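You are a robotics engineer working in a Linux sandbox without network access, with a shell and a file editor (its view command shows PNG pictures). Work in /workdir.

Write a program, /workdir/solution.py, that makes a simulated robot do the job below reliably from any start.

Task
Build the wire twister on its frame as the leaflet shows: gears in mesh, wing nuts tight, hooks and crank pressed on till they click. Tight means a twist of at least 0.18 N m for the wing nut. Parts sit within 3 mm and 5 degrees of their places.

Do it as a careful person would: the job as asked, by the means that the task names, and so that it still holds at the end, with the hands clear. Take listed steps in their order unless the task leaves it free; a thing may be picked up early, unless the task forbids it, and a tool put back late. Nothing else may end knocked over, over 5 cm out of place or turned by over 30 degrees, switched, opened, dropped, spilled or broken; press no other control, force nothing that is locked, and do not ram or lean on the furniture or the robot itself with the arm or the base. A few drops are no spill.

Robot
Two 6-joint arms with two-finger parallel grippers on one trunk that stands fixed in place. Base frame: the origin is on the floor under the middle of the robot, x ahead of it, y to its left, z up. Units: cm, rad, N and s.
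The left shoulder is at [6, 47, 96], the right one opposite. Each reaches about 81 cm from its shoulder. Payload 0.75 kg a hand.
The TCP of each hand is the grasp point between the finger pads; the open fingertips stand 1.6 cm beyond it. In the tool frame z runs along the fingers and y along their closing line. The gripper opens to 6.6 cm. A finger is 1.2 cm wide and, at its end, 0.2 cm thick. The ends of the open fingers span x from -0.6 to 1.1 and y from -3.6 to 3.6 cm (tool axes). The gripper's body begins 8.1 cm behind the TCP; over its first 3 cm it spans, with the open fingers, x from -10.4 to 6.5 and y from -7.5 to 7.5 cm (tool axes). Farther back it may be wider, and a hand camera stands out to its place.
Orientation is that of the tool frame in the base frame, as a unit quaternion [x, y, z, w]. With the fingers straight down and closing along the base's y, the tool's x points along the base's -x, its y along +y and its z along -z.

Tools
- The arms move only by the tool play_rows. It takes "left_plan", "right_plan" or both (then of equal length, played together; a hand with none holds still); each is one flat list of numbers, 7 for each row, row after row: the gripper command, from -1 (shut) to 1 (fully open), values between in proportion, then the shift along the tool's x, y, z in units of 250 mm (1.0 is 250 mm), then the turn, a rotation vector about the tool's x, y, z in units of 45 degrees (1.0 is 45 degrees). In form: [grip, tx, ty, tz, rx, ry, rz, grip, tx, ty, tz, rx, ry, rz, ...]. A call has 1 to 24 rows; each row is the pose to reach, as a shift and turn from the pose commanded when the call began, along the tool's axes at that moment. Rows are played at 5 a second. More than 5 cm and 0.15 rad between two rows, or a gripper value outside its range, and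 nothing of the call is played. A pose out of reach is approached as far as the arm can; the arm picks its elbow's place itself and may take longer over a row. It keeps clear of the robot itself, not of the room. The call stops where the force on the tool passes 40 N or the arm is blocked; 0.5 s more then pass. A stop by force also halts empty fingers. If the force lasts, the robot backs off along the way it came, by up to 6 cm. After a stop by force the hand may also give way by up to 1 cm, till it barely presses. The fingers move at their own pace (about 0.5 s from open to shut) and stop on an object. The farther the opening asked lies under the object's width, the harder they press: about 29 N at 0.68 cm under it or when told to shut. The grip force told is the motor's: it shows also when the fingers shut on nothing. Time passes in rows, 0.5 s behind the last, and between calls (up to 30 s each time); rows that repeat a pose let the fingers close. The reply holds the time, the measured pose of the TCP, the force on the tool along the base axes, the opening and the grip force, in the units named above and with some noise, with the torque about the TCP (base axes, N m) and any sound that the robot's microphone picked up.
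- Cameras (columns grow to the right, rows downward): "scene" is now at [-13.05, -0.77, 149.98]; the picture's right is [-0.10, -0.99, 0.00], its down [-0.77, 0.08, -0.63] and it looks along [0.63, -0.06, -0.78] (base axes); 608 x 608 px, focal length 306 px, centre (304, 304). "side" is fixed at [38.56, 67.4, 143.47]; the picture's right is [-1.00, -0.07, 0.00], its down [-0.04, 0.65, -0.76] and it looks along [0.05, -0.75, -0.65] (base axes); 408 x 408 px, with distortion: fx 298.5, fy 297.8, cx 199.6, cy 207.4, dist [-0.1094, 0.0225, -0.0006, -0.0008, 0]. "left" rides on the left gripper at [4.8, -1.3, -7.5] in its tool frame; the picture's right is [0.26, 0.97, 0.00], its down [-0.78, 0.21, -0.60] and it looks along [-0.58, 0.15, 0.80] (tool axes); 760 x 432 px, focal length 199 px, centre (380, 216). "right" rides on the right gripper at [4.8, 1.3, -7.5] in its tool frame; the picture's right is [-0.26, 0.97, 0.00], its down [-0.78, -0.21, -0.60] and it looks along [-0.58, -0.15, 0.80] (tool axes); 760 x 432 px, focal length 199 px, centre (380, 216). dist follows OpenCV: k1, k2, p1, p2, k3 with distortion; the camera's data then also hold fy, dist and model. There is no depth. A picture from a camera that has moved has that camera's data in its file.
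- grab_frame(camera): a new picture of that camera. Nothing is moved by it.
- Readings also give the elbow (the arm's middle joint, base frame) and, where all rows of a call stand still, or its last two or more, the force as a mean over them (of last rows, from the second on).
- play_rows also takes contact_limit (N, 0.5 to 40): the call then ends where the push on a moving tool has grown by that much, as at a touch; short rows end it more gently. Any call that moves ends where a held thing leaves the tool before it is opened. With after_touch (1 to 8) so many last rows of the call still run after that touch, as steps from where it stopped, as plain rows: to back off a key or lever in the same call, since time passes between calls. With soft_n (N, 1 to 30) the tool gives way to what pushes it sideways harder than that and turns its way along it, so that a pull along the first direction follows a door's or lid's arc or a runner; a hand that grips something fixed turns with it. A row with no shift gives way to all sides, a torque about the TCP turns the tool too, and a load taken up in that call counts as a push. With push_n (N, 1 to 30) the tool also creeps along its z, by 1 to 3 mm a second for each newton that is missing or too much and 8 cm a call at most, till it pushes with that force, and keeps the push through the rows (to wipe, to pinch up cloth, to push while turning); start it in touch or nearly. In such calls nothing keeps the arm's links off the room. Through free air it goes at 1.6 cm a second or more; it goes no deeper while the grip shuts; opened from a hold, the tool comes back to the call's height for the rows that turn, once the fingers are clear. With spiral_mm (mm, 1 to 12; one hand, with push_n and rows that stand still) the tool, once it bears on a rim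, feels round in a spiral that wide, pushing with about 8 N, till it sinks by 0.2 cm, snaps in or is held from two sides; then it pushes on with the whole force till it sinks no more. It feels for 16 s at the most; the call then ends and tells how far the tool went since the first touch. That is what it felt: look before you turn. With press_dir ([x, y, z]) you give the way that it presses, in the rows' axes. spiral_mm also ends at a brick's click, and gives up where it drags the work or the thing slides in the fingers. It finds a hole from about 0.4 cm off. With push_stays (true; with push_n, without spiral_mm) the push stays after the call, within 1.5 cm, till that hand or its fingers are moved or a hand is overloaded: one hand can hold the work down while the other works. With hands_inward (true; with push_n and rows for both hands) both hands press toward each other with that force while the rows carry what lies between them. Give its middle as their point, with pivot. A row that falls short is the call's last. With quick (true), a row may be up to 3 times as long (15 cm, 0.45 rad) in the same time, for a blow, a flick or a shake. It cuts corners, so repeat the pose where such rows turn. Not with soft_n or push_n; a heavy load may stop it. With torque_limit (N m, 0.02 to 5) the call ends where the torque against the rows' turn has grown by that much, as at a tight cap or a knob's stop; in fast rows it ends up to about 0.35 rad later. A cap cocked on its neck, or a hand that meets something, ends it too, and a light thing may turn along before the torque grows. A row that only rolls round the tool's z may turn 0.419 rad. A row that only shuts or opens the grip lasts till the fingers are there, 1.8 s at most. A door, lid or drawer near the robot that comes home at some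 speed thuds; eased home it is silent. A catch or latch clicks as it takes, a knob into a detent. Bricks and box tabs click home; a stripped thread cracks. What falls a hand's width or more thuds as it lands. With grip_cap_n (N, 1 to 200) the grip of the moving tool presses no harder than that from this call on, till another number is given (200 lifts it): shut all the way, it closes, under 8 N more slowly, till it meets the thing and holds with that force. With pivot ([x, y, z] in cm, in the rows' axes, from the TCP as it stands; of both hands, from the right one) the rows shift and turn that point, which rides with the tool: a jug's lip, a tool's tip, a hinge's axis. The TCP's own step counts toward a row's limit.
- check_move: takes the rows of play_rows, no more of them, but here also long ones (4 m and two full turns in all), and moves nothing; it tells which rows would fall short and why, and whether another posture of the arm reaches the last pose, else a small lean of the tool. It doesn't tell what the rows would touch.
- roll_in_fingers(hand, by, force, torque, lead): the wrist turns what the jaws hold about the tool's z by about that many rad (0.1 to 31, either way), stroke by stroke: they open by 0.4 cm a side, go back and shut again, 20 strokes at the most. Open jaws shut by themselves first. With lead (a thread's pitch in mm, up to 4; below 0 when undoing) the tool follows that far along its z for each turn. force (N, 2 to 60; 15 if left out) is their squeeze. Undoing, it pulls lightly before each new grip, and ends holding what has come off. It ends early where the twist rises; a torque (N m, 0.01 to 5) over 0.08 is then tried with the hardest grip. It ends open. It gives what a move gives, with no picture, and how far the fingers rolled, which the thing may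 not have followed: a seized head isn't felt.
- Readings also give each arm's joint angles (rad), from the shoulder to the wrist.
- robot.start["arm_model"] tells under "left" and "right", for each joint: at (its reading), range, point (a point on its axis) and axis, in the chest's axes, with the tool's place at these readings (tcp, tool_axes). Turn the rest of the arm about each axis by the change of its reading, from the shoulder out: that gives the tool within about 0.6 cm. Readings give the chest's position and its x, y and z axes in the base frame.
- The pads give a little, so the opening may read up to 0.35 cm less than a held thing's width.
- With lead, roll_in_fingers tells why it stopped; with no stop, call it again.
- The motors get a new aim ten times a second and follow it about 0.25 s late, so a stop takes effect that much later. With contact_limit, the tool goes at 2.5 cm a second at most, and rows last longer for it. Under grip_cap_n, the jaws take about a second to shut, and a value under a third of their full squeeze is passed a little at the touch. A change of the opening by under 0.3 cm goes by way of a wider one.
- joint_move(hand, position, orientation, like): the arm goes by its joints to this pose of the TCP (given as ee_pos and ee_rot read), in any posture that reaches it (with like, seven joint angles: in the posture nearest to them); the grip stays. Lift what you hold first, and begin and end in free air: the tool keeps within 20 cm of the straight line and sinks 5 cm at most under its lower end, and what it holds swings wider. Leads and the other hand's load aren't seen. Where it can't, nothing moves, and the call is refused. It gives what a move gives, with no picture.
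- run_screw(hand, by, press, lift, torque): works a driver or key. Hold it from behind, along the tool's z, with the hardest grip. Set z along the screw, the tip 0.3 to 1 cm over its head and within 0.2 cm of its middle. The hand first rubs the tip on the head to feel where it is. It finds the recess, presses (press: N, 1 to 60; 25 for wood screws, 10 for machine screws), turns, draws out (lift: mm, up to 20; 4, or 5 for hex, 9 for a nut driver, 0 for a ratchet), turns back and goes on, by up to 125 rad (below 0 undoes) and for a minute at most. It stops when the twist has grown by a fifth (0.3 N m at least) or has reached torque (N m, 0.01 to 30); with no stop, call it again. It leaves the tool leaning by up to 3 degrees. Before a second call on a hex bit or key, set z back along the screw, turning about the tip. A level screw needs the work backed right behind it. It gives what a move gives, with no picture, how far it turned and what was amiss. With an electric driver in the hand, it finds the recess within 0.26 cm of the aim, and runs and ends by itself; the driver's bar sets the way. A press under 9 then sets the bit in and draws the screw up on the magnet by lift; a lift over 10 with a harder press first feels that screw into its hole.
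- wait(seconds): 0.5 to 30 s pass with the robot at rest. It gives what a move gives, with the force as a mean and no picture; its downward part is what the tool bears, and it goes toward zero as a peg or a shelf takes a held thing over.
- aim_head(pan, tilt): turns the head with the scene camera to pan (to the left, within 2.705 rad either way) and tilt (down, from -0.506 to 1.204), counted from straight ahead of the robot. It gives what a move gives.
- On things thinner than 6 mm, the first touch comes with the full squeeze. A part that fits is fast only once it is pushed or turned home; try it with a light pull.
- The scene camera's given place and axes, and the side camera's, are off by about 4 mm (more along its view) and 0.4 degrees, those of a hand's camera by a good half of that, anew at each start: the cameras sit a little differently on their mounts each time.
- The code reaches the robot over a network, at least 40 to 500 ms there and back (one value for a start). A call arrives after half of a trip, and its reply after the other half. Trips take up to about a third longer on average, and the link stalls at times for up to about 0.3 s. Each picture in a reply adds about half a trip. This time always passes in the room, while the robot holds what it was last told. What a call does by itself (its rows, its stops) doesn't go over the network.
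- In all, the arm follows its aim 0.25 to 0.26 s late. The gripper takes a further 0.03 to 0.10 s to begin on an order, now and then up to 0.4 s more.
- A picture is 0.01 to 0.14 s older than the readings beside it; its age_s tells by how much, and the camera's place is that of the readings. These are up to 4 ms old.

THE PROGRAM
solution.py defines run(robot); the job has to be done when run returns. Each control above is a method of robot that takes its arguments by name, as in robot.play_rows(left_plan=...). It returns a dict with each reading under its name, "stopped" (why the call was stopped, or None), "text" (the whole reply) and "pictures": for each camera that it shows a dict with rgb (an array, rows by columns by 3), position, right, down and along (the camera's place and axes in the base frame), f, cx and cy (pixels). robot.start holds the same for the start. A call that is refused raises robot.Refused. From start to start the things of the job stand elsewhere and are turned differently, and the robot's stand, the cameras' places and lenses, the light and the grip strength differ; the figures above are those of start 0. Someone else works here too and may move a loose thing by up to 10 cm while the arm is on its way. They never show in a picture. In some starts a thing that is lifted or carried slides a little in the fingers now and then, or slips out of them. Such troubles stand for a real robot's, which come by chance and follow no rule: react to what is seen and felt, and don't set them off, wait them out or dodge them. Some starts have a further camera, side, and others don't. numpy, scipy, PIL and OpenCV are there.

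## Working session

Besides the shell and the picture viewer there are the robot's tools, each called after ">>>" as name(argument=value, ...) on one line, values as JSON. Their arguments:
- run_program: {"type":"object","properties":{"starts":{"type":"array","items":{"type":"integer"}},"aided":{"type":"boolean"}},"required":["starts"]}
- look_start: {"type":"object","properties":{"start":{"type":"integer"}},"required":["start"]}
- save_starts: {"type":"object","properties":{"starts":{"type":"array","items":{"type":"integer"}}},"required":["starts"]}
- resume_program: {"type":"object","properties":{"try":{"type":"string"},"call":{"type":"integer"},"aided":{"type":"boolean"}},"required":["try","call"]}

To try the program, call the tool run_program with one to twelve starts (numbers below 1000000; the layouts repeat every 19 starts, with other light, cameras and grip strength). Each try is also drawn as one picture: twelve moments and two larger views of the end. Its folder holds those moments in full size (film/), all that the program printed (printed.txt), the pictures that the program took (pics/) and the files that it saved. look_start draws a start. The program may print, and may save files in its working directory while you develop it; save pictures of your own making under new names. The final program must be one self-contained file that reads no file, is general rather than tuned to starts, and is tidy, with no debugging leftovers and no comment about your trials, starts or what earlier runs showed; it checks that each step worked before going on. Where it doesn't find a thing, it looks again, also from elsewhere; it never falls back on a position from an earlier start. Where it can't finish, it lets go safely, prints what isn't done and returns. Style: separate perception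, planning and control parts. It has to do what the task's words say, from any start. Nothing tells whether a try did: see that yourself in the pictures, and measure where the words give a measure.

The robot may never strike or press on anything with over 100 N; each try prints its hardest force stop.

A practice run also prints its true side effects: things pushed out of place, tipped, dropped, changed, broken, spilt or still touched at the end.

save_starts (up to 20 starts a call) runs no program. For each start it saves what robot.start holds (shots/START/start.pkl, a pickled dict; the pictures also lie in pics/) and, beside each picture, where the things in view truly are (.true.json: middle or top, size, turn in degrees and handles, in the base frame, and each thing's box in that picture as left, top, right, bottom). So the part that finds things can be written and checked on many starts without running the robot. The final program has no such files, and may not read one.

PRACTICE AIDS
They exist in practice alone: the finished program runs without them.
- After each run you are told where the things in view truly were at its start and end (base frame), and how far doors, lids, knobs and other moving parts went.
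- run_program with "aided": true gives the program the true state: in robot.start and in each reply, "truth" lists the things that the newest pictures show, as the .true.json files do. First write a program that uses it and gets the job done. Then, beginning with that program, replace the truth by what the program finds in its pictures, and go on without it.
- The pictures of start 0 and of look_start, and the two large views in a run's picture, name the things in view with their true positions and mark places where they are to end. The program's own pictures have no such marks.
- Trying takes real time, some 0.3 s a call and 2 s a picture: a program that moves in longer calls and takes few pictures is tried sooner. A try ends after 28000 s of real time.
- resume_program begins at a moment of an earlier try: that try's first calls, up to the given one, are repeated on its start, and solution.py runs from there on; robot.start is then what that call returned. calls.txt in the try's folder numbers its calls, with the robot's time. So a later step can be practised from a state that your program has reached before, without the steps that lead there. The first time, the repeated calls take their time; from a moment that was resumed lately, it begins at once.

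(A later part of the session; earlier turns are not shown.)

```bash
cd /workdir; cat src/a_geometry.py src/b_shapes.py src/c_kit.py
```

```text
"""Builds the wire twister of the leaflet on its frame.

The program has five parts: geometry (poses, arm kinematics, shapes of the kit), perception,
planning, control and the job itself. Units are cm, rad, N and s. A pose is a 4 x 4 matrix.
"""
import itertools
from dataclasses import dataclass, field

import cv2
import numpy as np
from scipy.optimize import least_squares
from scipy.spatial.transform import Rotation

# ======================================================================================
# Geometry: poses
# ======================================================================================

DEG = np.pi / 180
UP = np.array([0.0, 0.0, 1.0])


class Setback(Exception):
    """A step did not work out."""


def pose(position=(0, 0, 0), rotation=None):
    result = np.eye(4)
    result[:3, 3] = position
    if rotation is not None:
        result[:3, :3] = rotation
    return result


def turn(vector):
    return cv2.Rodrigues(np.array(vector, float))[0]


def turn_vector(rotation):
    return Rotation.from_matrix(rotation[:3, :3]).as_rotvec()


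def about_z(angle):
    c, s = np.cos(angle), np.sin(angle)
    return np.array([[c, -s, 0], [s, c, 0], [0, 0, 1]])


def about_y(angle):
    c, s = np.cos(angle), np.sin(angle)
    return np.array([[c, 0, s], [0, 1, 0], [-s, 0, c]])


def inverse(frame):
    return pose(-frame[:3, :3].T @ frame[:3, 3], frame[:3, :3].T)


def apply(frame, points):
    return np.asarray(points, float) @ frame[:3, :3].T + frame[:3, 3]


def shifted(frame, shift):
    return pose(frame[:3, 3] + shift, frame[:3, :3])


def raised(frame, height):
    return shifted(frame, height * UP)


def nudged(frame, change):
    """The pose shifted by change[:3] and turned about its origin by change[3:], in outer axes."""
    return pose(frame[:3, 3] + change[:3], turn(change[3:6]) @ frame[:3, :3])


def difference(goal, start):
    """The change that nudges start into goal."""
    return np.r_[goal[:3, 3] - start[:3, 3], turn_vector(goal[:3, :3] @ start[:3, :3].T)]


def yaw_of(frame):
    return np.arctan2(frame[1, 0] - frame[0, 1], frame[0, 0] + frame[1, 1])


def lean_of(frame):
    return np.arccos(np.clip(frame[2, 2], -1, 1))


def spacing(a, b):
    """Level distance between two poses."""
    return np.linalg.norm(a[:2, 3] - b[:2, 3])


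def wrap(angle, period=2 * np.pi):
    return (angle + period / 2) % period - period / 2


def unit(vectors):
    return vectors / np.maximum(np.linalg.norm(vectors, axis=-1, keepdims=True), 1e-9)


def ramp(value, low, high):
    return np.clip((value - low) / (high - low), 0, 1)


def ring(radius, height, count, centre=(0, 0)):
    angles = np.arange(count) * 2 * np.pi / count
    return np.c_[centre[0] + radius * np.cos(angles), centre[1] + radius * np.sin(angles),
                 np.full(count, height)]


# ======================================================================================
# Geometry: the arms
# ======================================================================================

SHOULDERS = {"left": np.array([6.0, 47.0, 96.0]), "right": np.array([6.0, -47.0, 96.0])}
JOINT_SIGNS = {"left": np.array([-1, 1, 1, -1, 1, -1]), "right": np.ones(6)}
UPPER_ARM = np.array([5.95, 0.0, 30.0])
FOREARM = 30.0
HAND_LENGTH = 19.97
FINGERS_DOWN = np.diag([-1.0, 1.0, -1.0])
FULL_OPENING = 6.6


def links(joints):
    """Elbow, wrist and TCP (from the shoulder), the joint axes and the tool's rotation."""
    base = about_z(joints[0])
    forearm = base @ about_y(joints[1] + joints[2])
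    rolled = forearm @ about_z(joints[3])
    hand = rolled @ about_y(joints[4])
    elbow = base @ about_y(joints[1]) @ UPPER_ARM
    wrist = elbow + FOREARM * forearm[:, 2]
    points = np.array([elbow, wrist, wrist + HAND_LENGTH * hand[:, 2]])
    axes = np.array([UP, base[:, 1], base[:, 1], forearm[:, 2], rolled[:, 1], hand[:, 2]])
    return points, axes, hand @ about_z(joints[5])


def forward(side, joints):
    points, _, rotation = links(joints)
    return pose(SHOULDERS[side] + points[2], rotation)


def jacobian(joints):
    """Shift and turn of the tool (rows) for a turn of each joint (columns)."""
    (elbow, wrist, tcp), axes, _ = links(joints)
    pivots = np.array([0 * UP, 0 * UP, elbow, wrist, wrist, wrist])
    return np.c_[np.cross(axes, tcp - pivots), axes].T


def solve_joints(side, tool):
    """Joint angles of the elbow-up posture; out of reach, the elbow is straight."""
    wrist = tool[:3, 3] - HAND_LENGTH * tool[:3, 2] - SHOULDERS[side]
    upper, offset = np.linalg.norm(UPPER_ARM), np.arctan2(UPPER_ARM[0], UPPER_ARM[2])
    bend = np.arccos(np.clip((wrist @ wrist - upper ** 2 - FOREARM ** 2) / (2 * upper * FOREARM), -1, 1))
    base = np.arctan2(wrist[1], wrist[0])
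    shoulder = (np.arctan2(np.hypot(*wrist[:2]), wrist[2]) - offset
                - np.arctan2(FOREARM * np.sin(bend), upper + FOREARM * np.cos(bend)))
    rest = (about_z(base) @ about_y(shoulder + bend + offset)).T @ tool[:3, :3]
    return np.array([base, shoulder, bend + offset, np.arctan2(rest[1, 2], rest[0, 2]),
                     np.arccos(np.clip(rest[2, 2], -1, 1)), np.arctan2(rest[2, 1], -rest[2, 0])])


def gravity_levers(joints):
    """For each joint the lever (m) with which the weight beyond it turns it."""
    (elbow, wrist, tcp), axes, _ = links(joints)
    beyond = np.array([0 * UP, (elbow + wrist) / 4 + tcp / 2, 0.4 * wrist + 0.6 * tcp - elbow,
                       tcp - wrist, tcp - wrist, 0 * UP])
    return (axes[:, 1] * beyond[:, 0] - axes[:, 0] * beyond[:, 1]) / 100


def hand_rotation(azimuth, tilt):
    """Fingers down, closing level, their tips swung out toward the azimuth by the tilt."""
    return about_z(azimuth) @ about_y(-tilt) @ FINGERS_DOWN


def bearing(side, point):
    return np.arctan2(point[1] - SHOULDERS[side][1], point[0] - SHOULDERS[side][0])


# ======================================================================================
# Geometry: shapes, as far as their edges show in a picture
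# ======================================================================================

class Lathe:
    """An upright solid of revolution; its profile lists (radius, height) from the bottom up."""

    def __init__(self, profile, centre=(0, 0), rims=None, step=0.22):
        self.radii, self.heights = np.array(profile, float).T
        self.centre, self.step = np.array(centre, float), step
        self.rims = profile if rims is None else rims

    def edges(self):
        return [circle_edge(radius, height, self.centre, self.step) for radius, height in self.rims]

    def silhouette(self, eye):
        away = eye[:2] - self.centre
        distance, azimuth = np.linalg.norm(away), np.arctan2(away[1], away[0])
        found = []
        for r0, r1, z0, z1 in zip(self.radii, self.radii[1:], self.heights, self.heights[1:]):
            if z1 - z0 < self.step:
                continue
            cosine = (r0 + (r1 - r0) / (z1 - z0) * (eye[2] - z0)) / max(distance, 1e-6)
            if abs(cosine) < 1:
                for angle in azimuth + np.arccos(cosine) * np.array([-1, 1]):
                    out = np.array([np.cos(angle), np.sin(angle)])
                    found.append(line_edge(np.r_[self.centre + r0 * out, z0],
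                                           np.r_[self.centre + r1 * out, z1], self.step))
        return found

    def contains(self, points):
        radius = np.interp(points[..., 2], self.heights, self.radii, left=0, right=0)
        between = (points[..., 2] > self.heights[0] + 0.02) & (points[..., 2] < self.heights[-1] - 0.02)
        return between & (np.linalg.norm(points[..., :2] - self.centre, axis=-1) < radius - 0.02)

    def hull(self):
        return np.vstack([ring(r, z, 12, self.centre) for r, z in zip(self.radii, self.heights)])


class Prism:
    """A polygon drawn out between two heights, in axes that may be turned against the shape's."""
    GRID = 0.02

    def __init__(self, polygon, bottom, top, axes=np.eye(3), step=0.22, faces=(0, 1), corners=True):
        self.polygon, self.levels = np.array(polygon, float), (bottom, top)
        self.axes, self.step, self.faces, self.corners = axes, step, faces, corners
        self.origin = self.polygon.min(0) - 3 * self.GRID
        cells = np.round((self.polygon - self.origin) / self.GRID).astype(np.int32)
        mask = cv2.fillPoly(np.zeros(cells.max(0)[::-1] + 4, np.uint8), [cells], 1)
        self.mask = cv2.erode(mask, np.ones((3, 3))).astype(bool)

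    def edges(self):
        found = []
        for a, b in zip(self.polygon, np.roll(self.polygon, -1, 0)):
            found += [line_edge(np.r_[a, self.levels[face]], np.r_[b, self.levels[face]], self.step)
                      for face in self.faces]
            if self.corners:
                found.append(line_edge(np.r_[a, self.levels[0]], np.r_[a, self.levels[1]], self.step))
        return [(points @ self.axes.T, tangents @ self.axes.T) for points, tangents in found]

    def silhouette(self, eye):
        return []

    def contains(self, points):
        local = points @ self.axes
        cells = np.clip(np.round((local[..., :2] - self.origin) / self.GRID).astype(int),
                        0, np.array(self.mask.shape[::-1]) - 1)
        return (self.mask[cells[..., 1], cells[..., 0]]
                & (local[..., 2] > self.levels[0] + 0.02) & (local[..., 2] < self.levels[1] - 0.02))

    def hull(self):
        return np.vstack([np.c_[self.polygon, np.full(len(self.polygon), z)] for z in self.levels]) @ self.axes.T


def circle_edge(radius, height, centre=(0, 0), step=0.22):
    points = ring(radius, height, max(10, int(2 * np.pi * radius / step)), centre)
    return points, unit(np.cross(UP, points - np.r_[centre, height]))


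def line_edge(start, end, step=0.22):
    start, end = np.array(start, float), np.array(end, float)
    count = max(1, round(np.linalg.norm(end - start) / step))
    return (start + np.outer((np.arange(count) + 0.5) / count, end - start),
            np.tile(unit(end - start), (count, 1)))


def rectangle(x0, x1, y0, y1):
    return [(x0, y0), (x1, y0), (x1, y1), (x0, y1)]


class Shape:
    """Solids, further edges on them (marks) and spots of known colour (paint)."""
    SIGHT_STEPS = np.geomspace(0.08, 6, 22)

    def __init__(self, name, solids, marks=(), paint=None, period=0.0, slack=0.65, clarity=0.75):
        self.name, self.solids, self.paint = name, solids, paint or {}
        self.period = period  # the turn after which it looks the same; 0 for a round thing
        self.slack = slack  # how far from its origin the middle of its colour may seem to be
        self.clarity = clarity  # the share of its edges and colours that a good picture shows
        self.edges = [edge for solid in solids for edge in solid.edges()] + list(marks)

    def contains(self, points):
        inside = np.zeros(points.shape[:-1], bool)
        for solid in self.solids:
            inside |= solid.contains(points)
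        return inside

    def in_sight(self, points, eye):
        rays = points[:, None] + unit(eye - points)[:, None] * self.SIGHT_STEPS[:, None]
        return ~self.contains(rays).any(1)

    def contour(self, eye):
        """Points and tangents of the edges that are seen from the eye, all in the shape's axes."""
        edges = self.edges + [edge for solid in self.solids for edge in solid.silhouette(eye)]
        points, tangents = (np.vstack(column) for column in zip(*edges))
        seen = self.in_sight(points, eye)
        seen &= np.abs(np.sum(tangents * unit(eye - points), axis=1)) < 0.97
        return points[seen], tangents[seen]


# ======================================================================================
# Geometry: the kit and the fingers
# ======================================================================================

TABLE_HEIGHT = 74.0
BOARD_HEIGHT = 2.6
BENCH = ((28, 78), (-58, 42))  # the stretch of table, in x and y, on which things are looked for

# The frame's origin is on top of its board, over the middle hole; x points away from the robot.
# A part's origin is the middle of its underside.
HOLES = {"middle": (0, 0), "left": (0, 4.26), "far": (3.689, -2.13), "near": (-3.689, -2.13),
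         "crank": (0, -4.86)}
STUDS = {"far": (4.7, 5.12), "near": (-4.7, -8.18)}
STUD_HEIGHT = 3.75
GEAR_MODULE = 0.3
GEAR_PIN = 1.4
WHEEL_TOP = 2.2
COVER_THICKNESS = 0.8


def stud(centre):
    return Lathe([(0.39, 0), (0.39, STUD_HEIGHT - 0.1), (0.29, STUD_HEIGHT)], centre,
                 rims=[(0.39, 0), (0.29, STUD_HEIGHT)], step=0.3)


def gear_shape(name, teeth, radius, height, colour):
    pitch = GEAR_MODULE * teeth / 2
    tooth = np.array([(pitch - 0.38, -0.21), (pitch, -0.2), (pitch + 0.3, -0.09),
                      (pitch + 0.3, 0.09), (pitch, 0.2), (pitch - 0.38, 0.21)])
    outline = np.vstack([tooth @ about_z(2 * np.pi * k / teeth)[:2, :2].T for k in range(teeth)])
    shaft = Lathe([(radius, WHEEL_TOP), (radius, height - 0.2), (radius - 0.17, height)],
                  rims=[(radius, WHEEL_TOP), (radius - 0.17, height)])
    return Shape(name, [Prism(outline, GEAR_PIN, WHEEL_TOP, corners=False), shaft],
                 paint={colour: ring(pitch - 0.55, WHEEL_TOP, 12), "other": ring(pitch + 1.2, GEAR_PIN, 12)},
                 period=2 * np.pi / teeth, slack=0.4 + 0.25 * pitch, clarity=0.55)


def nut_shape():
    wing = np.array([(0.75, 0.38), (1.8, 0.9), (1.8, 1.9), (1.55, 2.1), (1.1, 2.1), (0.66, 1.15)])
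    upright = np.array([[1.0, 0, 0], [0, 0, -1], [0, 1, 0]])
    wings = [Prism(wing * [sign, 1], -0.19, 0.19, upright, corners=False) for sign in (1, -1)]
    return Shape("wing nut", [Lathe([(0.83, 0), (0.67, 1.15)])] + wings, [circle_edge(0.42, 1.15)],
                 paint={"steel": ring(0.45, 1.15, 8), "table": ring(2.4, 0, 12)}, period=np.pi, slack=0.9, clarity=0.55)


FRAME = Shape("frame",
              [Prism(rectangle(-6.6, 6.6, -10.29, 7.29), -2.0, 0, step=0.6, faces=(1,), corners=False)]
              + [stud(centre) for centre in STUDS.values()],
              [circle_edge(0.72, 0, centre) for centre in HOLES.values()],
              paint={"pale": ring(5.9, 0, 16, (0, -1.5)), "other": ring(12, -BOARD_HEIGHT, 16, (0, -1.5))},
              period=2 * np.pi, slack=3.5, clarity=0.7)
BUSH = Shape("bush", [Lathe([(0.7, 0.9), (0.7, 1.2), (1.0, 1.2), (1.0, 1.8)], rims=[(1.0, 1.2), (1.0, 1.8)])],
             [circle_edge(0.54, 1.8)], paint={"brass": ring(0.7, 1.8, 8), "other": ring(1.9, 0.8, 12)})
LARGE_GEAR = gear_shape("large gear", 18, 0.6, 4.1, "yellow")
CRANK_GEAR = gear_shape("crank gear", 14, 0.7, 4.9, "red")
SMALL_GEAR = gear_shape("small gear", 10, 0.6, 4.9, "white")
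SLEEVE = Shape("sleeve", [Lathe([(0.9, 0), (0.9, 2.2)])], [circle_edge(0.54, 2.2)],
               paint={"steel": ring(0.7, 2.2, 8), "table": ring(2.0, 0, 12)})
COVER = Shape("cover", [Lathe([(1.2, 1.0), (1.2, 2.4), (1.1, 2.5)], rims=[(1.2, 1.0), (1.15, 2.47)])],
              Prism(rectangle(-6.2, 6.2, -9.7, 6.7), 0, COVER_THICKNESS, step=0.7, corners=False).edges()
              + [circle_edge(0.66, COVER_THICKNESS, HOLES[name], 0.4) for name in HOLES if name != "middle"],
              paint={"black": ring(0.6, 2.2, 8), "other": ring(2.6, 0.8, 12)},
              period=2 * np.pi, clarity=0.5)
NUT = nut_shape()
HOOK = Shape("hook", [Lathe([(0.93, 0), (0.93, 1.6), (0.4, 2.1)], rims=[(0.93, 0), (0.93, 1.6)])],
             paint={"blue": ring(0.55, 1.3, 8), "other": ring(2.0, 0, 12)})
CRANK = Shape("crank", [Lathe([(1.08, 0), (1.08, 1.45)]), Prism(rectangle(0.8, 3.0, -0.58, 0.58), 0.1, 0.75),
                        Lathe([(0.66, 1.1), (0.66, 3.5), (0.45, 3.7)], (2.42, 0), rims=[(0.45, 3.7)])],
              paint={"black": ring(0.5, 1.1, 8), "other": ring(2.2, 0, 12), "red": ring(0.3, 3.3, 4, (2.42, 0))},
              period=2 * np.pi, slack=1.4, clarity=0.62)


@dataclass(eq=False)
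class Kind:
    """A sort of part, and how it is taken and put in."""
    shape: Shape
    count: int
    rest: float  # height of its underside over the table where it is laid out
    width: float  # between the fingers
    tips: float  # height of the fingertips over its underside when they hold it
    depth: float  # how far it slides into or onto its place
    pillars: tuple  # upright cylinders (x, y, radius, height) that it fills
    sideways: float = None  # how far the hand's azimuth may be from its own x (None: any way)
    facing: float = 0.0  # the turn from its own x to that azimuth

    @property
    def height(self):
        return max(pillar[3] for pillar in self.pillars)


BUSHES = Kind(BUSH, 5, 0.6, 2.0, 1.15, 1.2, ((0, 0, 1.0, 1.8),))
LARGE_GEARS = Kind(LARGE_GEAR, 1, 0.6, 1.2, 2.5, GEAR_PIN, ((0, 0, 3.0, WHEEL_TOP), (0, 0, 0.6, 4.1)))
CRANK_GEARS = Kind(CRANK_GEAR, 1, 0.6, 1.4, 2.9, GEAR_PIN, ((0, 0, 2.4, WHEEL_TOP), (0, 0, 0.7, 4.9)))
SMALL_GEARS = Kind(SMALL_GEAR, 3, 0.6, 1.2, 2.9, GEAR_PIN, ((0, 0, 1.8, WHEEL_TOP), (0, 0, 0.6, 4.9)))
SLEEVES = Kind(SLEEVE, 2, 0, 1.8, 0.9, STUD_HEIGHT, ((0, 0, 0.9, 2.2),))
COVERS = Kind(COVER, 1, 0, 2.4, 1.15, 1.7, ((0, 0, 1.2, 2.5), (0, -1.5, 9.0, COVER_THICKNESS)))
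NUTS = Kind(NUT, 2, 0, 3.6, 0.65, 0.75, ((0, 0, 0.85, 1.15), (1.2, 0, 0.6, 2.1), (-1.2, 0, 0.6, 2.1)), 0.0, np.pi / 2)
HOOKS = Kind(HOOK, 3, 0, 1.86, 0.55, 1.0, ((0, 0, 0.93, 2.1), (0, 0, 0.75, 4.1)))
CRANKS = Kind(CRANK, 1, 0, 2.16, 0.5, 1.0, ((0, 0, 1.08, 1.45), (1.5, 0, 0.65, 0.75), (2.42, 0, 0.7, 3.7)), 15 * DEG)
KINDS = (BUSHES, LARGE_GEARS, CRANK_GEARS, SMALL_GEARS, SLEEVES, COVERS, NUTS, HOOKS, CRANKS)


@dataclass(eq=False)
class Slot:
    """A place on the frame, and the kind of part that belongs there."""
    name: str
    kind: Kind
    spot: tuple
    height: float


COVER_TOP = 2.2 + COVER_THICKNESS
SLOTS = ([Slot(f"{name} bush", BUSHES, HOLES[name], -1.2) for name in ("crank", "far", "middle", "near", "left")]
         + [Slot("large gear", LARGE_GEARS, HOLES["middle"], -0.8)]
         + [Slot(f"{name} gear", SMALL_GEARS, HOLES[name], -0.8) for name in ("left", "far", "near")]
         + [Slot("crank gear", CRANK_GEARS, HOLES["crank"], -0.8)]
         + [Slot(f"{name} sleeve", SLEEVES, spot, 0) for name, spot in STUDS.items()]
         + [Slot("cover", COVERS, HOLES["middle"], 2.2)]
         + [Slot(f"{name} wing nut", NUTS, spot, COVER_TOP) for name, spot in STUDS.items()]
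         + [Slot(f"{name} hook", HOOKS, HOLES[name], COVER_TOP + 0.1) for name in ("left", "far", "near")]
         + [Slot("crank", CRANKS, HOLES["crank"], COVER_TOP + 0.1)])


@dataclass(eq=False)
class Part:
    kind: Kind
    place: np.ndarray
    score: float = 1.0


# One finger in the tool's axes, with y counted outward from its pad; the tips are off the TCP in x.
FINGER_TIP = np.array([(-0.15, 0, 1.57), (0.8, 0, 1.57), (-0.15, 0.27, 1.57), (0.8, 0.27, 1.57)])
FINGER_HULLS = [
    np.vstack([FINGER_TIP, [(-2.6, 0.65, -5.2), (-2.6, 2.6, -5.2), (1.87, 0.55, -3.6), (1.87, 2.5, -3.6),
                            (1.6, 0.65, -5.4), (1.6, 2.8, -5.4)]]),
    np.array([(x, y, z) for x, z in ((1.8, -3.5), (2.35, -3.85), (2.62, -4.4), (2.55, -5.0), (1.7, -5.6))
              for y in (0.68, 3.0)]),
    np.array([(x, y, z) for x in (-2.7, 1.9) for y in (0.75, 3.1) for z in (-5.2, -7.2)])]
FINGER_EDGES = [((-0.15, 0, 1.57), (-1.23, 0.29, -1.43)), ((-0.15, 0, 1.57), (0.8, 0, 1.57)),
                ((0.8, 0.27, 1.57), (1.42, 1.54, -1.43))]
FINGER_RAIL = np.array([(x, y, z) for x in (-3, -9) for y in (-12, 12) for z in (-5.6, -7.3)])


def on_fingers(points, opening):
    """Points of the one finger, set on the two fingers of a gripper that is so far open."""
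    return [(np.array(points) + [0, opening / 2, 0]) * [1, sign, 1] for sign in (1, -1)]


def hand_hulls(opening):
    return [hull for piece in FINGER_HULLS for hull in on_fingers(piece, opening)] + [FINGER_RAIL]


def finger_shape(opening):
    return Shape("fingers", [], [line_edge(*ends, 0.15) for edge in FINGER_EDGES for ends in on_fingers(edge, opening)])
```

```bash
cd /workdir; cat src/d_vision.py src/e_calib.py src/f_search.py
```

```text
# ======================================================================================
# Perception: pictures, and shapes fitted to their edges
# ======================================================================================

def camera_pose(picture):
    left, _, right = np.linalg.svd(np.column_stack([picture["right"], picture["down"], picture["along"]]))
    return pose(picture["position"], left @ right)


class View:
    """A picture, the pose of its camera, and which of its pixels show the room."""

    def __init__(self, picture, camera):
        self.camera = camera
        self.focal, self.centre = picture["f"], np.array([picture["cx"], picture["cy"]])
        self.image = cv2.GaussianBlur(np.asarray(picture["rgb"], np.float32), (0, 0), 0.6)
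        self.free = np.zeros(self.image.shape[:2], np.float32)
        self.free[3:-3, 3:-3] = 1
        self._gradients, self.colours = {}, None

    def pixels(self, local):
        """Pixels of points that are given in the camera's axes."""
        return self.focal * local[..., :2] / np.maximum(local[..., 2:], 0.3) + self.centre

    def project(self, points):
        return self.pixels(apply(inverse(self.camera), points))

    def normals(self, points, tangents):
        """Pixels and unit normals of edge points that are given in the camera's axes."""
        pixels = self.pixels(points)
        along = unit(self.pixels(points + 0.01 * tangents) - pixels)
        return pixels, along[..., ::-1] * [1, -1]

    @staticmethod
    def sample(image, pixels):
        flat = np.clip(pixels.reshape(-1, 2) - 0.5, -9, 9999).astype(np.float32)
        grid = np.resize(flat, (len(flat) // 1024 + 1, 1024, 2))
        values = cv2.remap(image, grid, None, cv2.INTER_LINEAR, borderMode=cv2.BORDER_REPLICATE)
        return values.reshape(-1, *image.shape[2:])[:len(flat)].reshape(pixels.shape[:-1] + image.shape[2:])

    def shows(self, pixels):
        return self.sample(self.free, pixels) > 0.9

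    def hide(self, hulls, margin=2):
        """Blanks out convex bodies, given by their corners in the camera's axes."""
        for hull in hulls:
            outline = cv2.convexHull(np.clip(self.pixels(hull), -5000, 5000).round().astype(np.int32))
            cv2.fillConvexPoly(self.free, outline, 0)
            cv2.polylines(self.free, [outline], True, 0, 2 * margin)

    def edge_evidence(self, pixels, normals, blur=0.0):
        """From -1 to 1: whether edges with these normals pass through these pixels."""
        if blur not in self._gradients:
            dx, dy = (cv2.Sobel(self.image, -1, *order, scale=1 / 8) for order in ((1, 0), (0, 1)))
            tensor = np.dstack([(dx * dx - dy * dy).sum(2), 2 * (dx * dy).sum(2), (dx * dx + dy * dy).sum(2)])
            tensor = cv2.GaussianBlur(tensor, (0, 0), blur) if blur else tensor
            floor = (3 + 0.03 * cv2.blur(self.image.mean(2), (9, 9))) ** 2
            self._gradients[blur] = np.ascontiguousarray(tensor[..., :2] / (tensor[..., 2] + floor)[..., None])
        double = self.sample(self._gradients[blur], pixels)
        nx, ny = normals[..., 0], normals[..., 1]
        return double[..., 0] * (nx * nx - ny * ny) + double[..., 1] * 2 * nx * ny

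    def nearest_edges(self, pixels, normals, reach):
        """Along each normal the best edge within reach (px): its pixel, and a weight from 0 to 1."""
        steps = np.arange(-reach - 1, reach + 1.01, 0.5)
        profile = self.sample(self.image, pixels[:, None] + steps[:, None] * normals[:, None])
        slope = np.linalg.norm(profile[:, 2:] - profile[:, :-2], axis=2)
        before, peak, after = slope[:, :-2], slope[:, 1:-1], slope[:, 2:]
        steps = steps[2:-2]
        merit = np.sqrt(peak) * np.exp(-0.5 * (steps / reach) ** 2) * (peak >= before) * (peak >= after)
        best = np.arange(len(pixels)), merit.argmax(1)
        fraction = (before - after)[best] / np.minimum((before - 2 * peak + after)[best], -1e-6)
        found = pixels + (steps[best[1]] + 0.25 * np.clip(fraction, -1, 1))[:, None] * normals
        weight = (merit[best] > 0) * ramp(self.edge_evidence(found, normals), 0.15, 0.7)
        return found, normals, weight * self.shows(found) * self.shows(pixels)


def seen_contour(shape, placed):
    """The contour of a shape that is placed so in a camera's axes, in those axes."""
    points, tangents = shape.contour(inverse(placed)[:3, 3])
    return apply(placed, points), tangents @ placed[:3, :3].T


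def edge_scores(shape, view, place, shifts, blur=0.0, count=400):
    """How well the shape's edges agree with the picture, for each shift (base axes) of its place."""
    to_camera = inverse(view.camera)
    points, tangents = seen_contour(shape, to_camera @ place)
    stride = len(points) // count + 1
    points, tangents = points[::stride], tangents[::stride]
    pixels, normals = view.normals(points + (shifts @ to_camera[:3, :3].T)[:, None], tangents)
    shown = view.shows(pixels)
    total = np.sum(view.edge_evidence(pixels, normals, blur) * shown, axis=1)
    return total / np.maximum(shown.sum(1), 0.5 * len(points) + 1)


def edge_score(shape, view, place):
    return edge_scores(shape, view, place, np.zeros((1, 3)))[0]


def square_grid(reach, step, axes=np.eye(3)[:2]):
    ticks = np.arange(-int(reach / step), int(reach / step) + 1) * step
    return np.array(list(itertools.product(ticks, repeat=len(axes)))) @ np.array(axes)


def best_place(shape, view, place, shifts, turns=(0,), blur=1.0):
    """The score and pose of the best among these shifts, and these turns about its own z."""
    best = -1, place
    for angle in turns:
        turned = place @ pose(rotation=about_z(angle))
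        scores = edge_scores(shape, view, turned, shifts, blur, 160)
        if scores.max() > best[0]:
            best = scores.max(), shifted(turned, shifts[scores.argmax()])
    return best


def fit_edges(sights, placements, spread, start=None, reaches=(3, 2, 1.5), noise=1.0):
    """Fits parameters so that the edges of shapes fall on the edges in pictures.

    sights lists (shape, view); placements(parameters) gives each one's pose in its camera's axes.
    Each parameter is expected within its spread of zero.
    """
    spread = np.array(spread, float)
    values = np.zeros(len(spread)) if start is None else np.array(start, float)
    for reach in reaches:
        matches = []
        for (shape, view), placed in zip(sights, placements(values)):
            points, tangents = shape.contour(inverse(placed)[:3, 3])
            pixels, normals = view.normals(apply(placed, points), tangents @ placed[:3, :3].T)
            matches.append((view, points) + view.nearest_edges(pixels, normals, reach))

        def misses(trial):
            return np.concatenate([np.sum((view.pixels(apply(placed, points)) - found) * normals, axis=1)
                                   for (view, points, found, normals, _), placed in zip(matches, placements(trial))])

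        weights = np.concatenate([match[4] for match in matches]) / noise ** 2
        miss = misses(values)
        slopes = np.column_stack([(misses(values + step) - miss) / 1e-3 for step in np.diag(spread * 1e-3)])
        change = np.zeros(len(spread))
        for tolerance in reach * np.array([0.8, 0.5, 0.3, 0.25, 0.25]):
            weighted = slopes.T * (weights / (1 + ((miss + slopes @ change) / tolerance) ** 2))
            change = np.linalg.solve(weighted @ slopes + np.eye(len(spread)), -weighted @ miss - values / spread)
        values = values + change * spread
    return values


def fit_place(shape, views, place, spread, reaches=(3, 2, 1.5)):
    """The pose near the given one that suits the pictures; spread is for shift and turn."""
    def placements(change):
        return [inverse(view.camera) @ nudged(place, change) for view in views]
    return nudged(place, fit_edges([(shape, view) for view in views], placements, spread, reaches=reaches))


# ======================================================================================
# Perception: where the hand and its camera truly are
# ======================================================================================

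class ArmModel:
    """Turns an arm's readings into true poses. Its errors are found from pictures of the frame."""
    # Joint zeros, yield of three joints under weight, shift and turn of the camera, shift of the base.
    SPREAD = np.r_[[0.01] * 3, [0.05] * 3, 0.01, 0.02, 0.05, [0.3] * 3, [0.005] * 3, [0.15] * 3]

    def __init__(self, side):
        self.side = side
        self.errors = np.zeros(len(self.SPREAD))
        self.mounts = []

    def correction(self, joints, errors=None):
        """The motion that takes the tool from where it is read to where it is."""
        errors = self.errors if errors is None else errors
        true = joints + errors[:6]
        true[[1, 2, 4]] += errors[6:9] * gravity_levers(joints)[[1, 2, 4]]
        return shifted(forward(self.side, true), errors[15:18]) @ inverse(forward(self.side, joints))

    def mount_error(self, errors=None):
        return nudged(np.eye(4), (self.errors if errors is None else errors)[9:15])

    def mount(self, errors=None):
        """The camera's pose in the tool's axes."""
        first = self.mounts[0]
        mean = nudged(first, np.median([difference(mount, first) for mount in self.mounts], axis=0))
        return mean @ self.mount_error(errors)

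    def camera(self, joints, given, errors=None):
        return self.correction(joints, errors) @ given @ self.mount_error(errors)

    def joints_for(self, tool):
        """The joint readings at which the tool truly has this pose."""
        joints = solve_joints(self.side, tool)
        for _ in range(3):
            joints = solve_joints(self.side, inverse(self.correction(joints)) @ tool)
        return joints


@dataclass
class Shot:
    """A picture from a hand's camera, with the readings that it was taken at."""
    model: ArmModel
    picture: dict
    joints: np.ndarray
    opening: float

    def camera(self, errors=None):
        return self.model.camera(self.joints, camera_pose(self.picture), errors)

    def tool(self):
        return self.camera() @ inverse(self.model.mount())

    def view(self):
        view = View(self.picture, self.camera())
        view.hide([apply(inverse(self.model.mount()), hull) for hull in hand_hulls(self.opening)])
        return view


class Calibration:
    """Fits the errors of both arms, and the pose of the frame, to pictures of the bare frame."""

    def __init__(self, models, frame):
        self.models, self.first_guess, self.frame = models, frame, frame
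        self.sightings = []

    def fit_fingers(self, shot):
        """Finds the camera's shift on its mount from where it sees the open fingers."""
        model, shape = shot.model, finger_shape(shot.opening)
        view = View(shot.picture, model.mount())
        _, place = best_place(shape, view, np.eye(4), square_grid(0.75, 0.075, np.eye(3)))
        place = fit_place(shape, [view], place, [0.3] * 3 + [1e-4] * 3)
        if edge_score(shape, view, place) > 0.6:
            model.errors[9:12] -= view.camera[:3, :3].T @ place[:3, 3]

    def add(self, shot):
        """Takes in a picture if it shows the frame, and brings that arm's errors roughly in line."""
        view = shot.view()
        earlier = [(other, seen) for other, seen in self.sightings if other.model is shot.model]
        reach = 4.5 if len(earlier) < 2 else 2.0
        _, place = best_place(FRAME, view, self.frame, square_grid(reach, 0.2), np.arange(-9, 10, 3) * DEG, 2.0)
        place = fit_place(FRAME, [view], place, [1, 1, 1, 0.05, 0.05, 0.05], (6, 4, 3, 2, 2))
        if edge_score(FRAME, view, place) < 0.65:
            return False
        self.sightings.append((shot, inverse(view.camera) @ place))
        probes, start = ring(5, 0, 4), shot.model.errors.copy()
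        spread = ArmModel.SPREAD * np.where(np.arange(len(start)) // 3 == 3, 0.1, 1)
        expected = np.where(np.arange(len(start)) // 3 == 3, start, 0)

        def misses(errors):
            apart = [apply(other.camera(errors) @ seen, probes) - apply(self.frame, probes)
                     for other, seen in earlier + self.sightings[-1:]]
            return np.r_[np.ravel(apart) / 0.1, (errors - expected) / spread]

        shot.model.errors = least_squares(misses, start, x_scale=spread, max_nfev=8).x
        return True

    def finish(self):
        """Fits everything to all the edges at once; returns the worst agreement of a picture."""
        shots = [shot for shot, _ in self.sightings]
        views = [shot.view() for shot in shots]
        sights = ([(FRAME, view) for view in views]
                  + [(finger_shape(shot.opening), View(shot.picture, np.eye(4))) for shot in shots[::2]])

        def split(values):
            errors = dict(zip(self.models, values[:-4].reshape(len(self.models), -1)))
            return errors, nudged(self.first_guess, np.r_[values[-4:-1], 0, 0, values[-1]])

        def placements(values):
            errors, frame = split(values)
            mounts = {model: inverse(model.mount(errors[model])) for model in self.models}
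            return ([inverse(shot.camera(errors[shot.model])) @ frame for shot in shots]
                    + [mounts[shot.model] for shot in shots[::2]])

        spread = np.r_[np.tile(ArmModel.SPREAD, len(self.models)), 1, 1, 0.2, 0.05]
        start = np.concatenate([model.errors for model in self.models] + [np.zeros(4)])
        errors, self.frame = split(fit_edges(sights, placements, spread, start, (4, 3, 2, 2, 1.5), noise=2.0))
        for model in self.models:
            model.errors = errors[model]
        return min(edge_score(FRAME, shot.view(), self.frame) for shot in shots)


# ======================================================================================
# Perception: finding things
# ======================================================================================

def colour_maps(view):
    """How much each pixel is of each colour, judged against the green of the table."""
    if view.colours is None:
        logs = np.log(view.image + 8)
        warm, cool, light = logs[..., 0] - logs[..., 1], logs[..., 2] - logs[..., 1], logs.mean(2)
        green = (warm < -0.08) & (warm > -0.5) & (np.abs(cool + 0.05) < 0.2) & (light > 3.9) & (view.free > 0)
        usual = [np.median(layer[green]) if green.sum() > 500 else default
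                 for layer, default in ((warm, -0.22), (cool, -0.07), (light, 4.9))]
        warm, cool, light = warm - usual[0], cool - usual[1], light - usual[2]
        small = cv2.resize(view.image, None, fx=0.25, fy=0.25, interpolation=cv2.INTER_AREA).astype(np.uint8)
        ground = np.log(cv2.resize(cv2.medianBlur(small, 21), light.shape[::-1]).astype(np.float32) + 8)
        glare = ramp(view.image.min(2), 195, 230)
        view.colours = {
            "blue": ramp(cool - warm, 0.3, 0.6),
            "red": ramp(warm, 0.55, 0.85) * ramp(cool, -0.7, -0.45),
            "yellow": ramp(-cool, 0.22, 0.55) * ramp(warm, 0, 0.12) * ramp(-warm, -0.9, -0.65),
            "black": ramp(-light, 0.35, 0.75) * ramp(-np.abs(warm - 0.15), -0.45, -0.3) * ramp(cool, -0.3, -0.1),
            "white": ramp(light, -0.3, 0) * ramp(warm, 0.05, 0.13) * ramp(cool, -0.06, 0.02) * ramp(-warm, -0.5, -0.35),
            "pale": ramp(light, 0, 0.2) * ramp(warm, 0.05, 0.15) * ramp(cool, -0.45, -0.25),
            "table": ramp(-np.hypot(warm, cool), -0.2, -0.1),
            "steel": (ramp(np.linalg.norm(logs - ground, axis=2) + np.abs(warm), 0.12, 0.4)
                      * ramp(-np.hypot(warm - 0.12, cool - 0.03), -0.45, -0.28))}
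        view.colours["brass"] = np.maximum(view.colours["yellow"], 0.8 * glare)
    return view.colours


def paint_scores(shape, view, place, shifts, round_only=False):
    """From 0 to 1: how well the colours suit the shape, for each shift of its place."""
    maps, scores = colour_maps(view), []
    names = list(shape.paint)
    for name in names[:2] if round_only else names:
        pixels = view.project(apply(place, shape.paint[name]) + shifts[:, None])
        shown = view.shows(pixels)
        values = 1 - view.sample(maps[names[0]], pixels) if name == "other" else view.sample(maps[name], pixels)
        scores.append(np.sum(values * shown, 1) / np.maximum(shown.sum(1), 0.5 * shown.shape[1]))
    return np.prod(scores, 0)


@dataclass
class Find:
    score: float
    place: np.ndarray


def turns_of(shape):
    size = np.abs(np.vstack([points for points, _ in shape.edges])[:, :2]).max()
    count = int(shape.period * size / (0.25 + 0.05 * size)) + 1
    return np.arange(count) * shape.period / count


def rate(shape, view, place, floor=0.0):
    """About 1 where the picture shows the shape at this place; its colours count at least the floor."""
    colours = paint_scores(shape, view, place, np.zeros((1, 3)))[0]
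    return max(edge_score(shape, view, place), 0) * np.sqrt(max(colours, floor)) / shape.clarity


def locate(shape, view, place, reach, turns=(0,), floor=0.5):
    """The best upright place of the shape within this reach of the given one, at its height."""
    step = max(0.1, 1.2 * np.linalg.norm(place[:3, 3] - view.camera[:3, 3]) / view.focal)
    _, place = best_place(shape, view, place, square_grid(reach, step), turns)
    place = fit_place(shape, [view], place, [0.3, 0.3, 0.01, 0.002, 0.002, 0.1 if shape.period else 1e-4], (2, 2, 1.5))
    return Find(rate(shape, view, place, floor), place)


def search(shape, view, height, centre=None, radius=60.0, tries=8):
    """Upright things of this shape that stand at this height, the best first."""
    step = 0.3
    xs, ys = (np.arange(low, high, step) for low, high in BENCH)
    spots = np.stack(np.meshgrid(xs, ys, [height], indexing="ij"), -1)[:, :, 0]
    centre = view.camera[:3, 3] if centre is None else centre
    wanted = (np.linalg.norm(spots[..., :2] - centre[:2], axis=-1) < radius)
    wanted &= unit(view.camera[:3, 3] - spots)[..., 2] > 0.35
    if not wanted.any():
        return []
    scores = np.zeros(wanted.shape, np.float32)
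    scores[wanted] = paint_scores(shape, view, np.eye(4), spots[wanted], round_only=True)
    scores = cv2.GaussianBlur(scores, (0, 0), 1.0)
    peaks = np.argwhere((scores >= cv2.dilate(scores, np.ones((7, 7)))) & (scores > 0.15))
    finds = []
    for peak in sorted(map(tuple, peaks), key=lambda peak: -scores[peak])[:tries]:
        finds.append(locate(shape, view, pose(spots[peak]), shape.slack, turns_of(shape), 0.0))
    return distinct(finds)


def distinct(finds, gap=1.5):
    kept = []
    for find in sorted(finds, key=lambda find: -find.score):
        if all(spacing(find.place, other.place) > gap for other in kept):
            kept.append(find)
    return kept


def take_stock(views, kinds, table):
    """The loose parts of these kinds that the views show; each spot goes to the kind that suits it best."""
    parts = [Part(kind, find.place, find.score) for kind in kinds for view in views
             for find in search(kind.shape, view, table + kind.rest, radius=32, tries=kind.count + 3)
             if find.score > 0.5]
    parts = distinct(parts, 2.2)
    return [part for kind in kinds for part in [part for part in parts if part.kind is kind][:kind.count]]


def bare_table(view, spots, radius):
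    """For each spot on the table, the share of its surroundings that is seen to be bare."""
    pixels = view.project(spots[:, None] + np.vstack([ring(radius * share, 0, 12) for share in (0.25, 0.6, 1)]))
    return np.mean((view.sample(colour_maps(view)["table"], pixels) > 0.5) & view.shows(pixels), axis=1)
```

```bash
cd /workdir; cat src/g_planning.py src/h_control.py
```

```text
# ======================================================================================
# Planning: which hand holds a part, and how
# ======================================================================================

SPARE_OPENING = 1.3
GRIPPER_BODY = np.array([(x, y, -8.1) for x in (-10.4, -5, 0, 3) for y in np.linspace(-7.5, 7.5, 9)]
                        + [(6.5, y, -8.1) for y in np.linspace(-3.5, 3.5, 5)])
FINGER_SKIN = np.array([a + (b - a) * share for hull in FINGER_HULLS[:2] for a, b in itertools.combinations(hull, 2)
                        for share in (0, 0.25, 0.5, 0.75, 1)])
FINGER_SKIN = np.unique(np.round(FINGER_SKIN / 0.2), axis=0) * 0.2


def posture_cost(model, tool):
    """Nothing for an easy posture, more near a limit or a straight wrist, infinite out of reach."""
    joints = model.joints_for(tool)
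    room = min((joints[2] - 0.53) / 0.2, (1.2 - joints[1]) / 0.08, (joints[4] - 0.2) / 0.25,
               (1.75 - joints[4]) / 0.2, (1.9 - abs(joints[3])) / 0.6, (2.8 - abs(joints[5])) / 0.5)
    return np.inf if room < 0 else (1 - min(room, 1)) ** 2


def pillars_of(parts):
    """Rows of x, y, radius and top of the upright cylinders that these parts fill."""
    rows = [np.r_[apply(part.place, (x, y, 0))[:2], radius, part.place[2, 3] + height]
            for part in parts for x, y, radius, height in part.kind.pillars]
    return np.reshape(rows, (-1, 4))


def clearance(tool, opening, pillars):
    """The least distance between the hand and these cylinders."""
    pillars = pillars[np.linalg.norm(pillars[:, :2] - tool[:2, 3], axis=1) < 16 + pillars[:, 2]]
    if not len(pillars):
        return np.inf
    points = apply(tool, np.vstack(on_fingers(FINGER_SKIN, opening) + [GRIPPER_BODY]))
    points = points[points[:, 2] < pillars[:, 3].max() + 2, None]
    beside = np.linalg.norm(points[..., :2] - pillars[:, :2], axis=-1) - pillars[:, 2]
    return np.maximum(beside, points[..., 2] - pillars[:, 3]).min(initial=np.inf)


def grasp_pose(kind, position, azimuth, tilt):
    """The tool's pose with the pads on the axis of an upright part that stands at this position."""
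    rotation = hand_rotation(azimuth, tilt)
    lowest = FINGER_TIP[1]
    on_axis = FINGER_TIP[:2].mean(0) + [0.3 * np.sin(tilt), 0, 0]
    offset = np.r_[-(rotation @ on_axis)[:2], kind.tips - (rotation @ lowest)[2]]
    return pose(position + offset, rotation)


def grasp_cost(model, kind, position, azimuth, tilt, pillars):
    tool = grasp_pose(kind, position, azimuth, tilt)
    cost = posture_cost(model, tool)
    if np.isfinite(cost):
        cost = max(cost, posture_cost(model, raised(tool, 6)))
    if not np.isfinite(cost):
        return cost
    room = clearance(tool, kind.width + SPARE_OPENING, pillars)
    return np.inf if room < 0.15 else cost + 2 * (1 - min(room, 1)) ** 2 + 0.1 * wrap(azimuth - bearing(model.side, position)) ** 2


def pick_azimuths(part, side, turn_needed, place_azimuth):
    """The azimuths from which a part may be taken, if it is to be turned by so much on its way."""
    kind, ahead = part.kind, bearing(side, part.place[:3, 3])
    if turn_needed is not None:
        period = kind.shape.period
        options = ahead + wrap(place_azimuth - turn_needed - ahead, period) + period * np.arange(-3, 4)
    elif kind.sideways is not None:
        along = ahead + wrap(yaw_of(part.place) + kind.facing - ahead, np.pi)
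        options = np.unique(np.add.outer(along + np.pi * np.arange(-1, 2), kind.sideways * np.arange(-1, 2)))
    else:
        options = ahead + np.arange(-90, 91, 15) * DEG
    return [azimuth for azimuth in options if abs(azimuth - ahead) < 105 * DEG]


@dataclass
class Transfer:
    part: Part
    side: str
    tilt: float
    pick_azimuth: float
    place_azimuth: float
    cost: float


def plan_transfer(model, part, goal, pillars, keyed):
    """The cheapest way for this arm to bring the part to the goal, turned as the goal is if keyed."""
    best = None
    turn_needed = yaw_of(goal) - yaw_of(part.place) if keyed else None
    for tilt in np.arange(0, 46, 3) * DEG:
        tilt_cost = 2.5 * tilt ** 2
        if best and best.cost < tilt_cost:
            break
        picks = {}
        for place_azimuth in bearing(model.side, goal[:3, 3]) + np.arange(-60, 61, 10) * DEG:
            place_cost = tilt_cost + grasp_cost(model, part.kind, goal[:3, 3], place_azimuth, tilt, pillars)
            if place_cost >= (best.cost if best else np.inf):
                continue
            for azimuth in pick_azimuths(part, model.side, turn_needed, place_azimuth):
                key = round(azimuth / (3 * DEG))
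                if key not in picks:
                    picks[key] = grasp_cost(model, part.kind, part.place[:3, 3], azimuth, tilt, pillars)
                if place_cost + picks[key] < (best.cost if best else np.inf):
                    best = Transfer(part, model.side, tilt, azimuth, place_azimuth, place_cost + picks[key])
    return best


def viewing_pose(model, target, rotation, distance):
    """A pose from which the camera sees the target just below the fingertips, drawn in till in reach."""
    camera = model.mount()
    ray = camera[:3, :3] @ unit(np.array([0, -0.33, 1]))
    tool = pose(target - rotation @ (camera[:3, 3] + distance * ray), rotation)
    inward = unit(np.r_[(SHOULDERS[model.side] - target)[:2], 0])
    for _ in range(30):
        joints = model.joints_for(tool)
        if joints[2] > 0.55 and joints[1] < 1.19:
            break
        tool = shifted(tool, 0.6 * inward)
    return tool


# ======================================================================================
# Control: one soft arm
# ======================================================================================

def between(start, end, share):
    return nudged(start, share * difference(end, start))


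def straight(start, end, step=2.5):
    """Poses along a straight line, the last steps shorter."""
    change = difference(end, start)
    count = int(max(np.linalg.norm(change[:3]) / step, np.linalg.norm(change[3:]) / 0.09)) + 1
    return [nudged(start, share * change) for share in eased(count)]


def eased(count):
    return np.r_[np.arange(1, count), count - 0.3, count] / count


class Arm:
    """Moves the true tool along given poses, making up for the sag and friction of the joints."""
    SAG = np.array([0, 0.045, 0.022, 0.025, 0.025, 0])  # rad for each metre of gravity lever
    FRICTION = np.array([0.002, 0.004, 0.0075, 0.0025, 0.003, 0.0025])  # rad of lag
    LOAD_FRICTION = np.array([0, 0.022, 0, 0, 0, 0])  # more lag for each metre of gravity lever
    STIFFNESS = np.array([75, 280, 300, 65, 70, 30])  # N m / rad
    MAX_ROWS = 24

    def __init__(self, robot, side):
        self.robot, self.side = robot, side
        self.model = ArmModel(side)
        self.grip = FULL_OPENING
        self.extra_lag = np.zeros((2, 6))  # learnt, for each joint turning up and turning down
        self.take_in(robot.start)
        self.aim = self.read  # the commanded pose, by dead reckoning
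        self.aim_is_known = False
        self.model.mounts.append(inverse(self.read) @ camera_pose(robot.start["pictures"][side]))

    def take_in(self, reply):
        self.reply = reply
        self.joints = np.array(reply[f"{self.side}_joint angles"])[[0, 1, 3, 4, 5, 6]] * JOINT_SIGNS[self.side]
        self.read = pose(reply[f"{self.side}_ee_pos"], Rotation.from_quat(reply[f"{self.side}_ee_rot"]).as_matrix())
        self.opening = reply[f"{self.side}_opening"]
        self.force = np.array(reply.get(f"{self.side}_mean force", reply[f"{self.side}_ft_force"]))
        if reply["stopped"] or "out of reach" in reply["text"]:
            self.aim, self.aim_is_known = self.read, False

    @property
    def tool(self):
        return self.model.correction(self.joints) @ self.read

    def shoot(self):
        picture = self.robot.grab_frame(camera=self.side)["pictures"][self.side]
        if len(self.model.mounts) < 8:
            self.model.mounts.append(inverse(self.read) @ camera_pose(picture))
        return Shot(self.model, picture, self.joints, self.opening)

    def aim_for(self, joints, heading=np.zeros(6), push=None):
        """The pose to command so that joints that turn this way come to these readings and push so."""
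        levers = gravity_levers(joints)
        lag = self.FRICTION + self.LOAD_FRICTION * np.abs(levers) + np.where(heading > 0, *self.extra_lag)
        aim = joints - self.SAG * levers + heading * lag
        if push is not None:
            aim = aim + jacobian(joints)[:3].T @ push / 100 / self.STIFFNESS
        return forward(self.side, aim)

    def play(self, aims, **options):
        """Commands these poses, five a second, with further ones where a step is too long."""
        rows, last = [], self.aim
        for aim in aims:
            change = difference(aim, last)
            count = int(max(np.linalg.norm(change[:3]) / 4.8, np.linalg.norm(change[3:]) / 0.145)) + 1
            rows += [nudged(last, change * (k + 1) / count) for k in range(count)]
            last = aim
        for first in range(0, len(rows), self.MAX_ROWS):
            chunk, plan = rows[first:first + self.MAX_ROWS], []
            for row in chunk:
                step = inverse(self.aim) @ row
                plan += [2 * self.grip / FULL_OPENING - 1, *(step[:3, 3] / 25), *(turn_vector(step) / (np.pi / 4))]
            reply = self.robot.play_rows(**{f"{self.side}_plan": [float(value) for value in plan]}, **options)
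            self.aim = chunk[-1]
            self.take_in(reply)
            if reply["stopped"]:
                return False
        return True

    def trace(self, path, pushes=None, dwell=2, **options):
        """Follows a list of joint readings. Without pushes the joints are left relaxed at its end."""
        aims, heading, last = [], np.zeros(6), solve_joints(self.side, self.read)
        for index, joints in enumerate(path):
            heading = np.clip(heading + (joints - last) / 0.001, -1, 1)
            aims.append(self.aim_for(joints, heading, None if pushes is None else pushes[index]))
            last = joints
        aims += aims[-1:] * dwell
        if pushes is None:
            aims.append(self.aim_for(last))
        return self.play(aims, **options), heading

    def move(self, *goals, step=2.5, **options):
        """Goes through these true poses on straight lines."""
        poses = [tool for start, end in zip((self.tool,) + goals, goals) for tool in straight(start, end, step)]
        return self.trace([self.model.joints_for(tool) for tool in poses], **options)[0]

    def travel(self, goal, height):
        """Goes up to the given height, across by the joints, and down to the goal."""
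        up, over = (raised(tool, max(0, height - tool[2, 3])) for tool in (self.tool, goal))
        if not self.aim_is_known:
            self.move(raised(up, 2))
            self.jump(raised(up, 4))
            up = self.tool
        path = [self.model.joints_for(tool) for tool in straight(self.tool, up)]
        start, end = path[-1], self.model.joints_for(over)
        count = int(max(np.linalg.norm(difference(over, up)[:3]) / 3.5, np.abs(end - start).max() / 0.11)) + 1
        for share in eased(count):
            joints = start + share * (end - start)
            tool = self.model.correction(joints) @ forward(self.side, joints)
            if tool[2, 3] < height - 0.3:
                joints = self.model.joints_for(raised(tool, height - tool[2, 3]))
            path.append(joints)
        path += [self.model.joints_for(tool) for tool in straight(over, goal)]
        if not self.trace(path)[0]:
            raise Setback(f"the {self.side} arm was stopped on its way")

    def jump(self, goal):
        """Goes to a pose in free air by the robot's own joint move, which also resets the aim."""
        aim = self.aim_for(self.model.joints_for(goal))
        like = np.insert(solve_joints(self.side, aim) * JOINT_SIGNS[self.side], 2, 0)
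        reply = self.robot.joint_move(hand=self.side, position=aim[:3, 3].tolist(), like=like.tolist(),
                                      orientation=Rotation.from_matrix(aim[:3, :3]).as_quat().tolist())
        self.aim, self.aim_is_known = aim, True
        self.take_in(reply)

    def miss(self, goal):
        return difference(goal, self.tool)

    def settle(self, goal, level=0.08, height=0.2, tries=4):
        """Steps toward a pose close by till the tool is within these distances of it."""
        for tried in range(tries + 1):
            miss = self.miss(goal)
            if np.linalg.norm(miss[:2]) < level and abs(miss[2]) < height and np.linalg.norm(miss[3:]) < 0.8 * DEG:
                return True
            if tried == tries:
                break
            start, target = solve_joints(self.side, self.read), self.model.joints_for(goal)
            count = int(np.linalg.norm(miss[:3]) / 0.7) + 1
            free, heading = self.trace([start + share * (target - start) for share in eased(count)])
            if not free:
                return False
            short = (target - solve_joints(self.side, self.read)) * heading
            for row, sign in enumerate((1, -1)):
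                self.extra_lag[row] += 0.2 * np.clip(short, -0.006, 0.006) * (heading * sign > 0.5)
            self.extra_lag = np.clip(self.extra_lag, -0.01, 0.012)
        return False

    def lower(self, goal, force, step=0.25, dwell=3):
        """Goes slowly to a pose below, and ends pressing down with this force."""
        path = [self.model.joints_for(tool) for tool in straight(self.tool, goal, step)]
        rise = np.arange(1, int(force / 2.5) + 2)
        pushes = [0 * UP] * len(path) + [-force * UP * share for share in rise / rise[-1]]
        return self.trace(path + path[-1:] * len(rise), pushes, dwell)[0]

    def wiggle(self, middle, radius, force, twist=0.0, pivot=None):
        """Rubs round a pose while pressing down, and turns to and fro about an upright through the pivot."""
        pivot = middle[:3, 3] if pivot is None else pivot
        path, pushes = [], []
        for index in range(1, 19):
            share, along = min(index / 2, 1, (18 - index) / 2), about_z(index * np.pi / 4)
            swing = pose(pivot, about_z(twist * np.sin(index * np.pi / 9))) @ pose(-pivot)
            path.append(self.model.joints_for(shifted(swing @ middle, share * radius * along[:, 0])))
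            pushes.append(force * (0.3 * share * along[:, 1] - UP))
        return self.trace(path, pushes)[0]

    def relax(self):
        self.trace([solve_joints(self.side, self.read)], dwell=0)

    def set_grip(self, opening):
        self.grip = float(np.clip(opening, 0, FULL_OPENING))
        self.play([self.aim] * 2)
```

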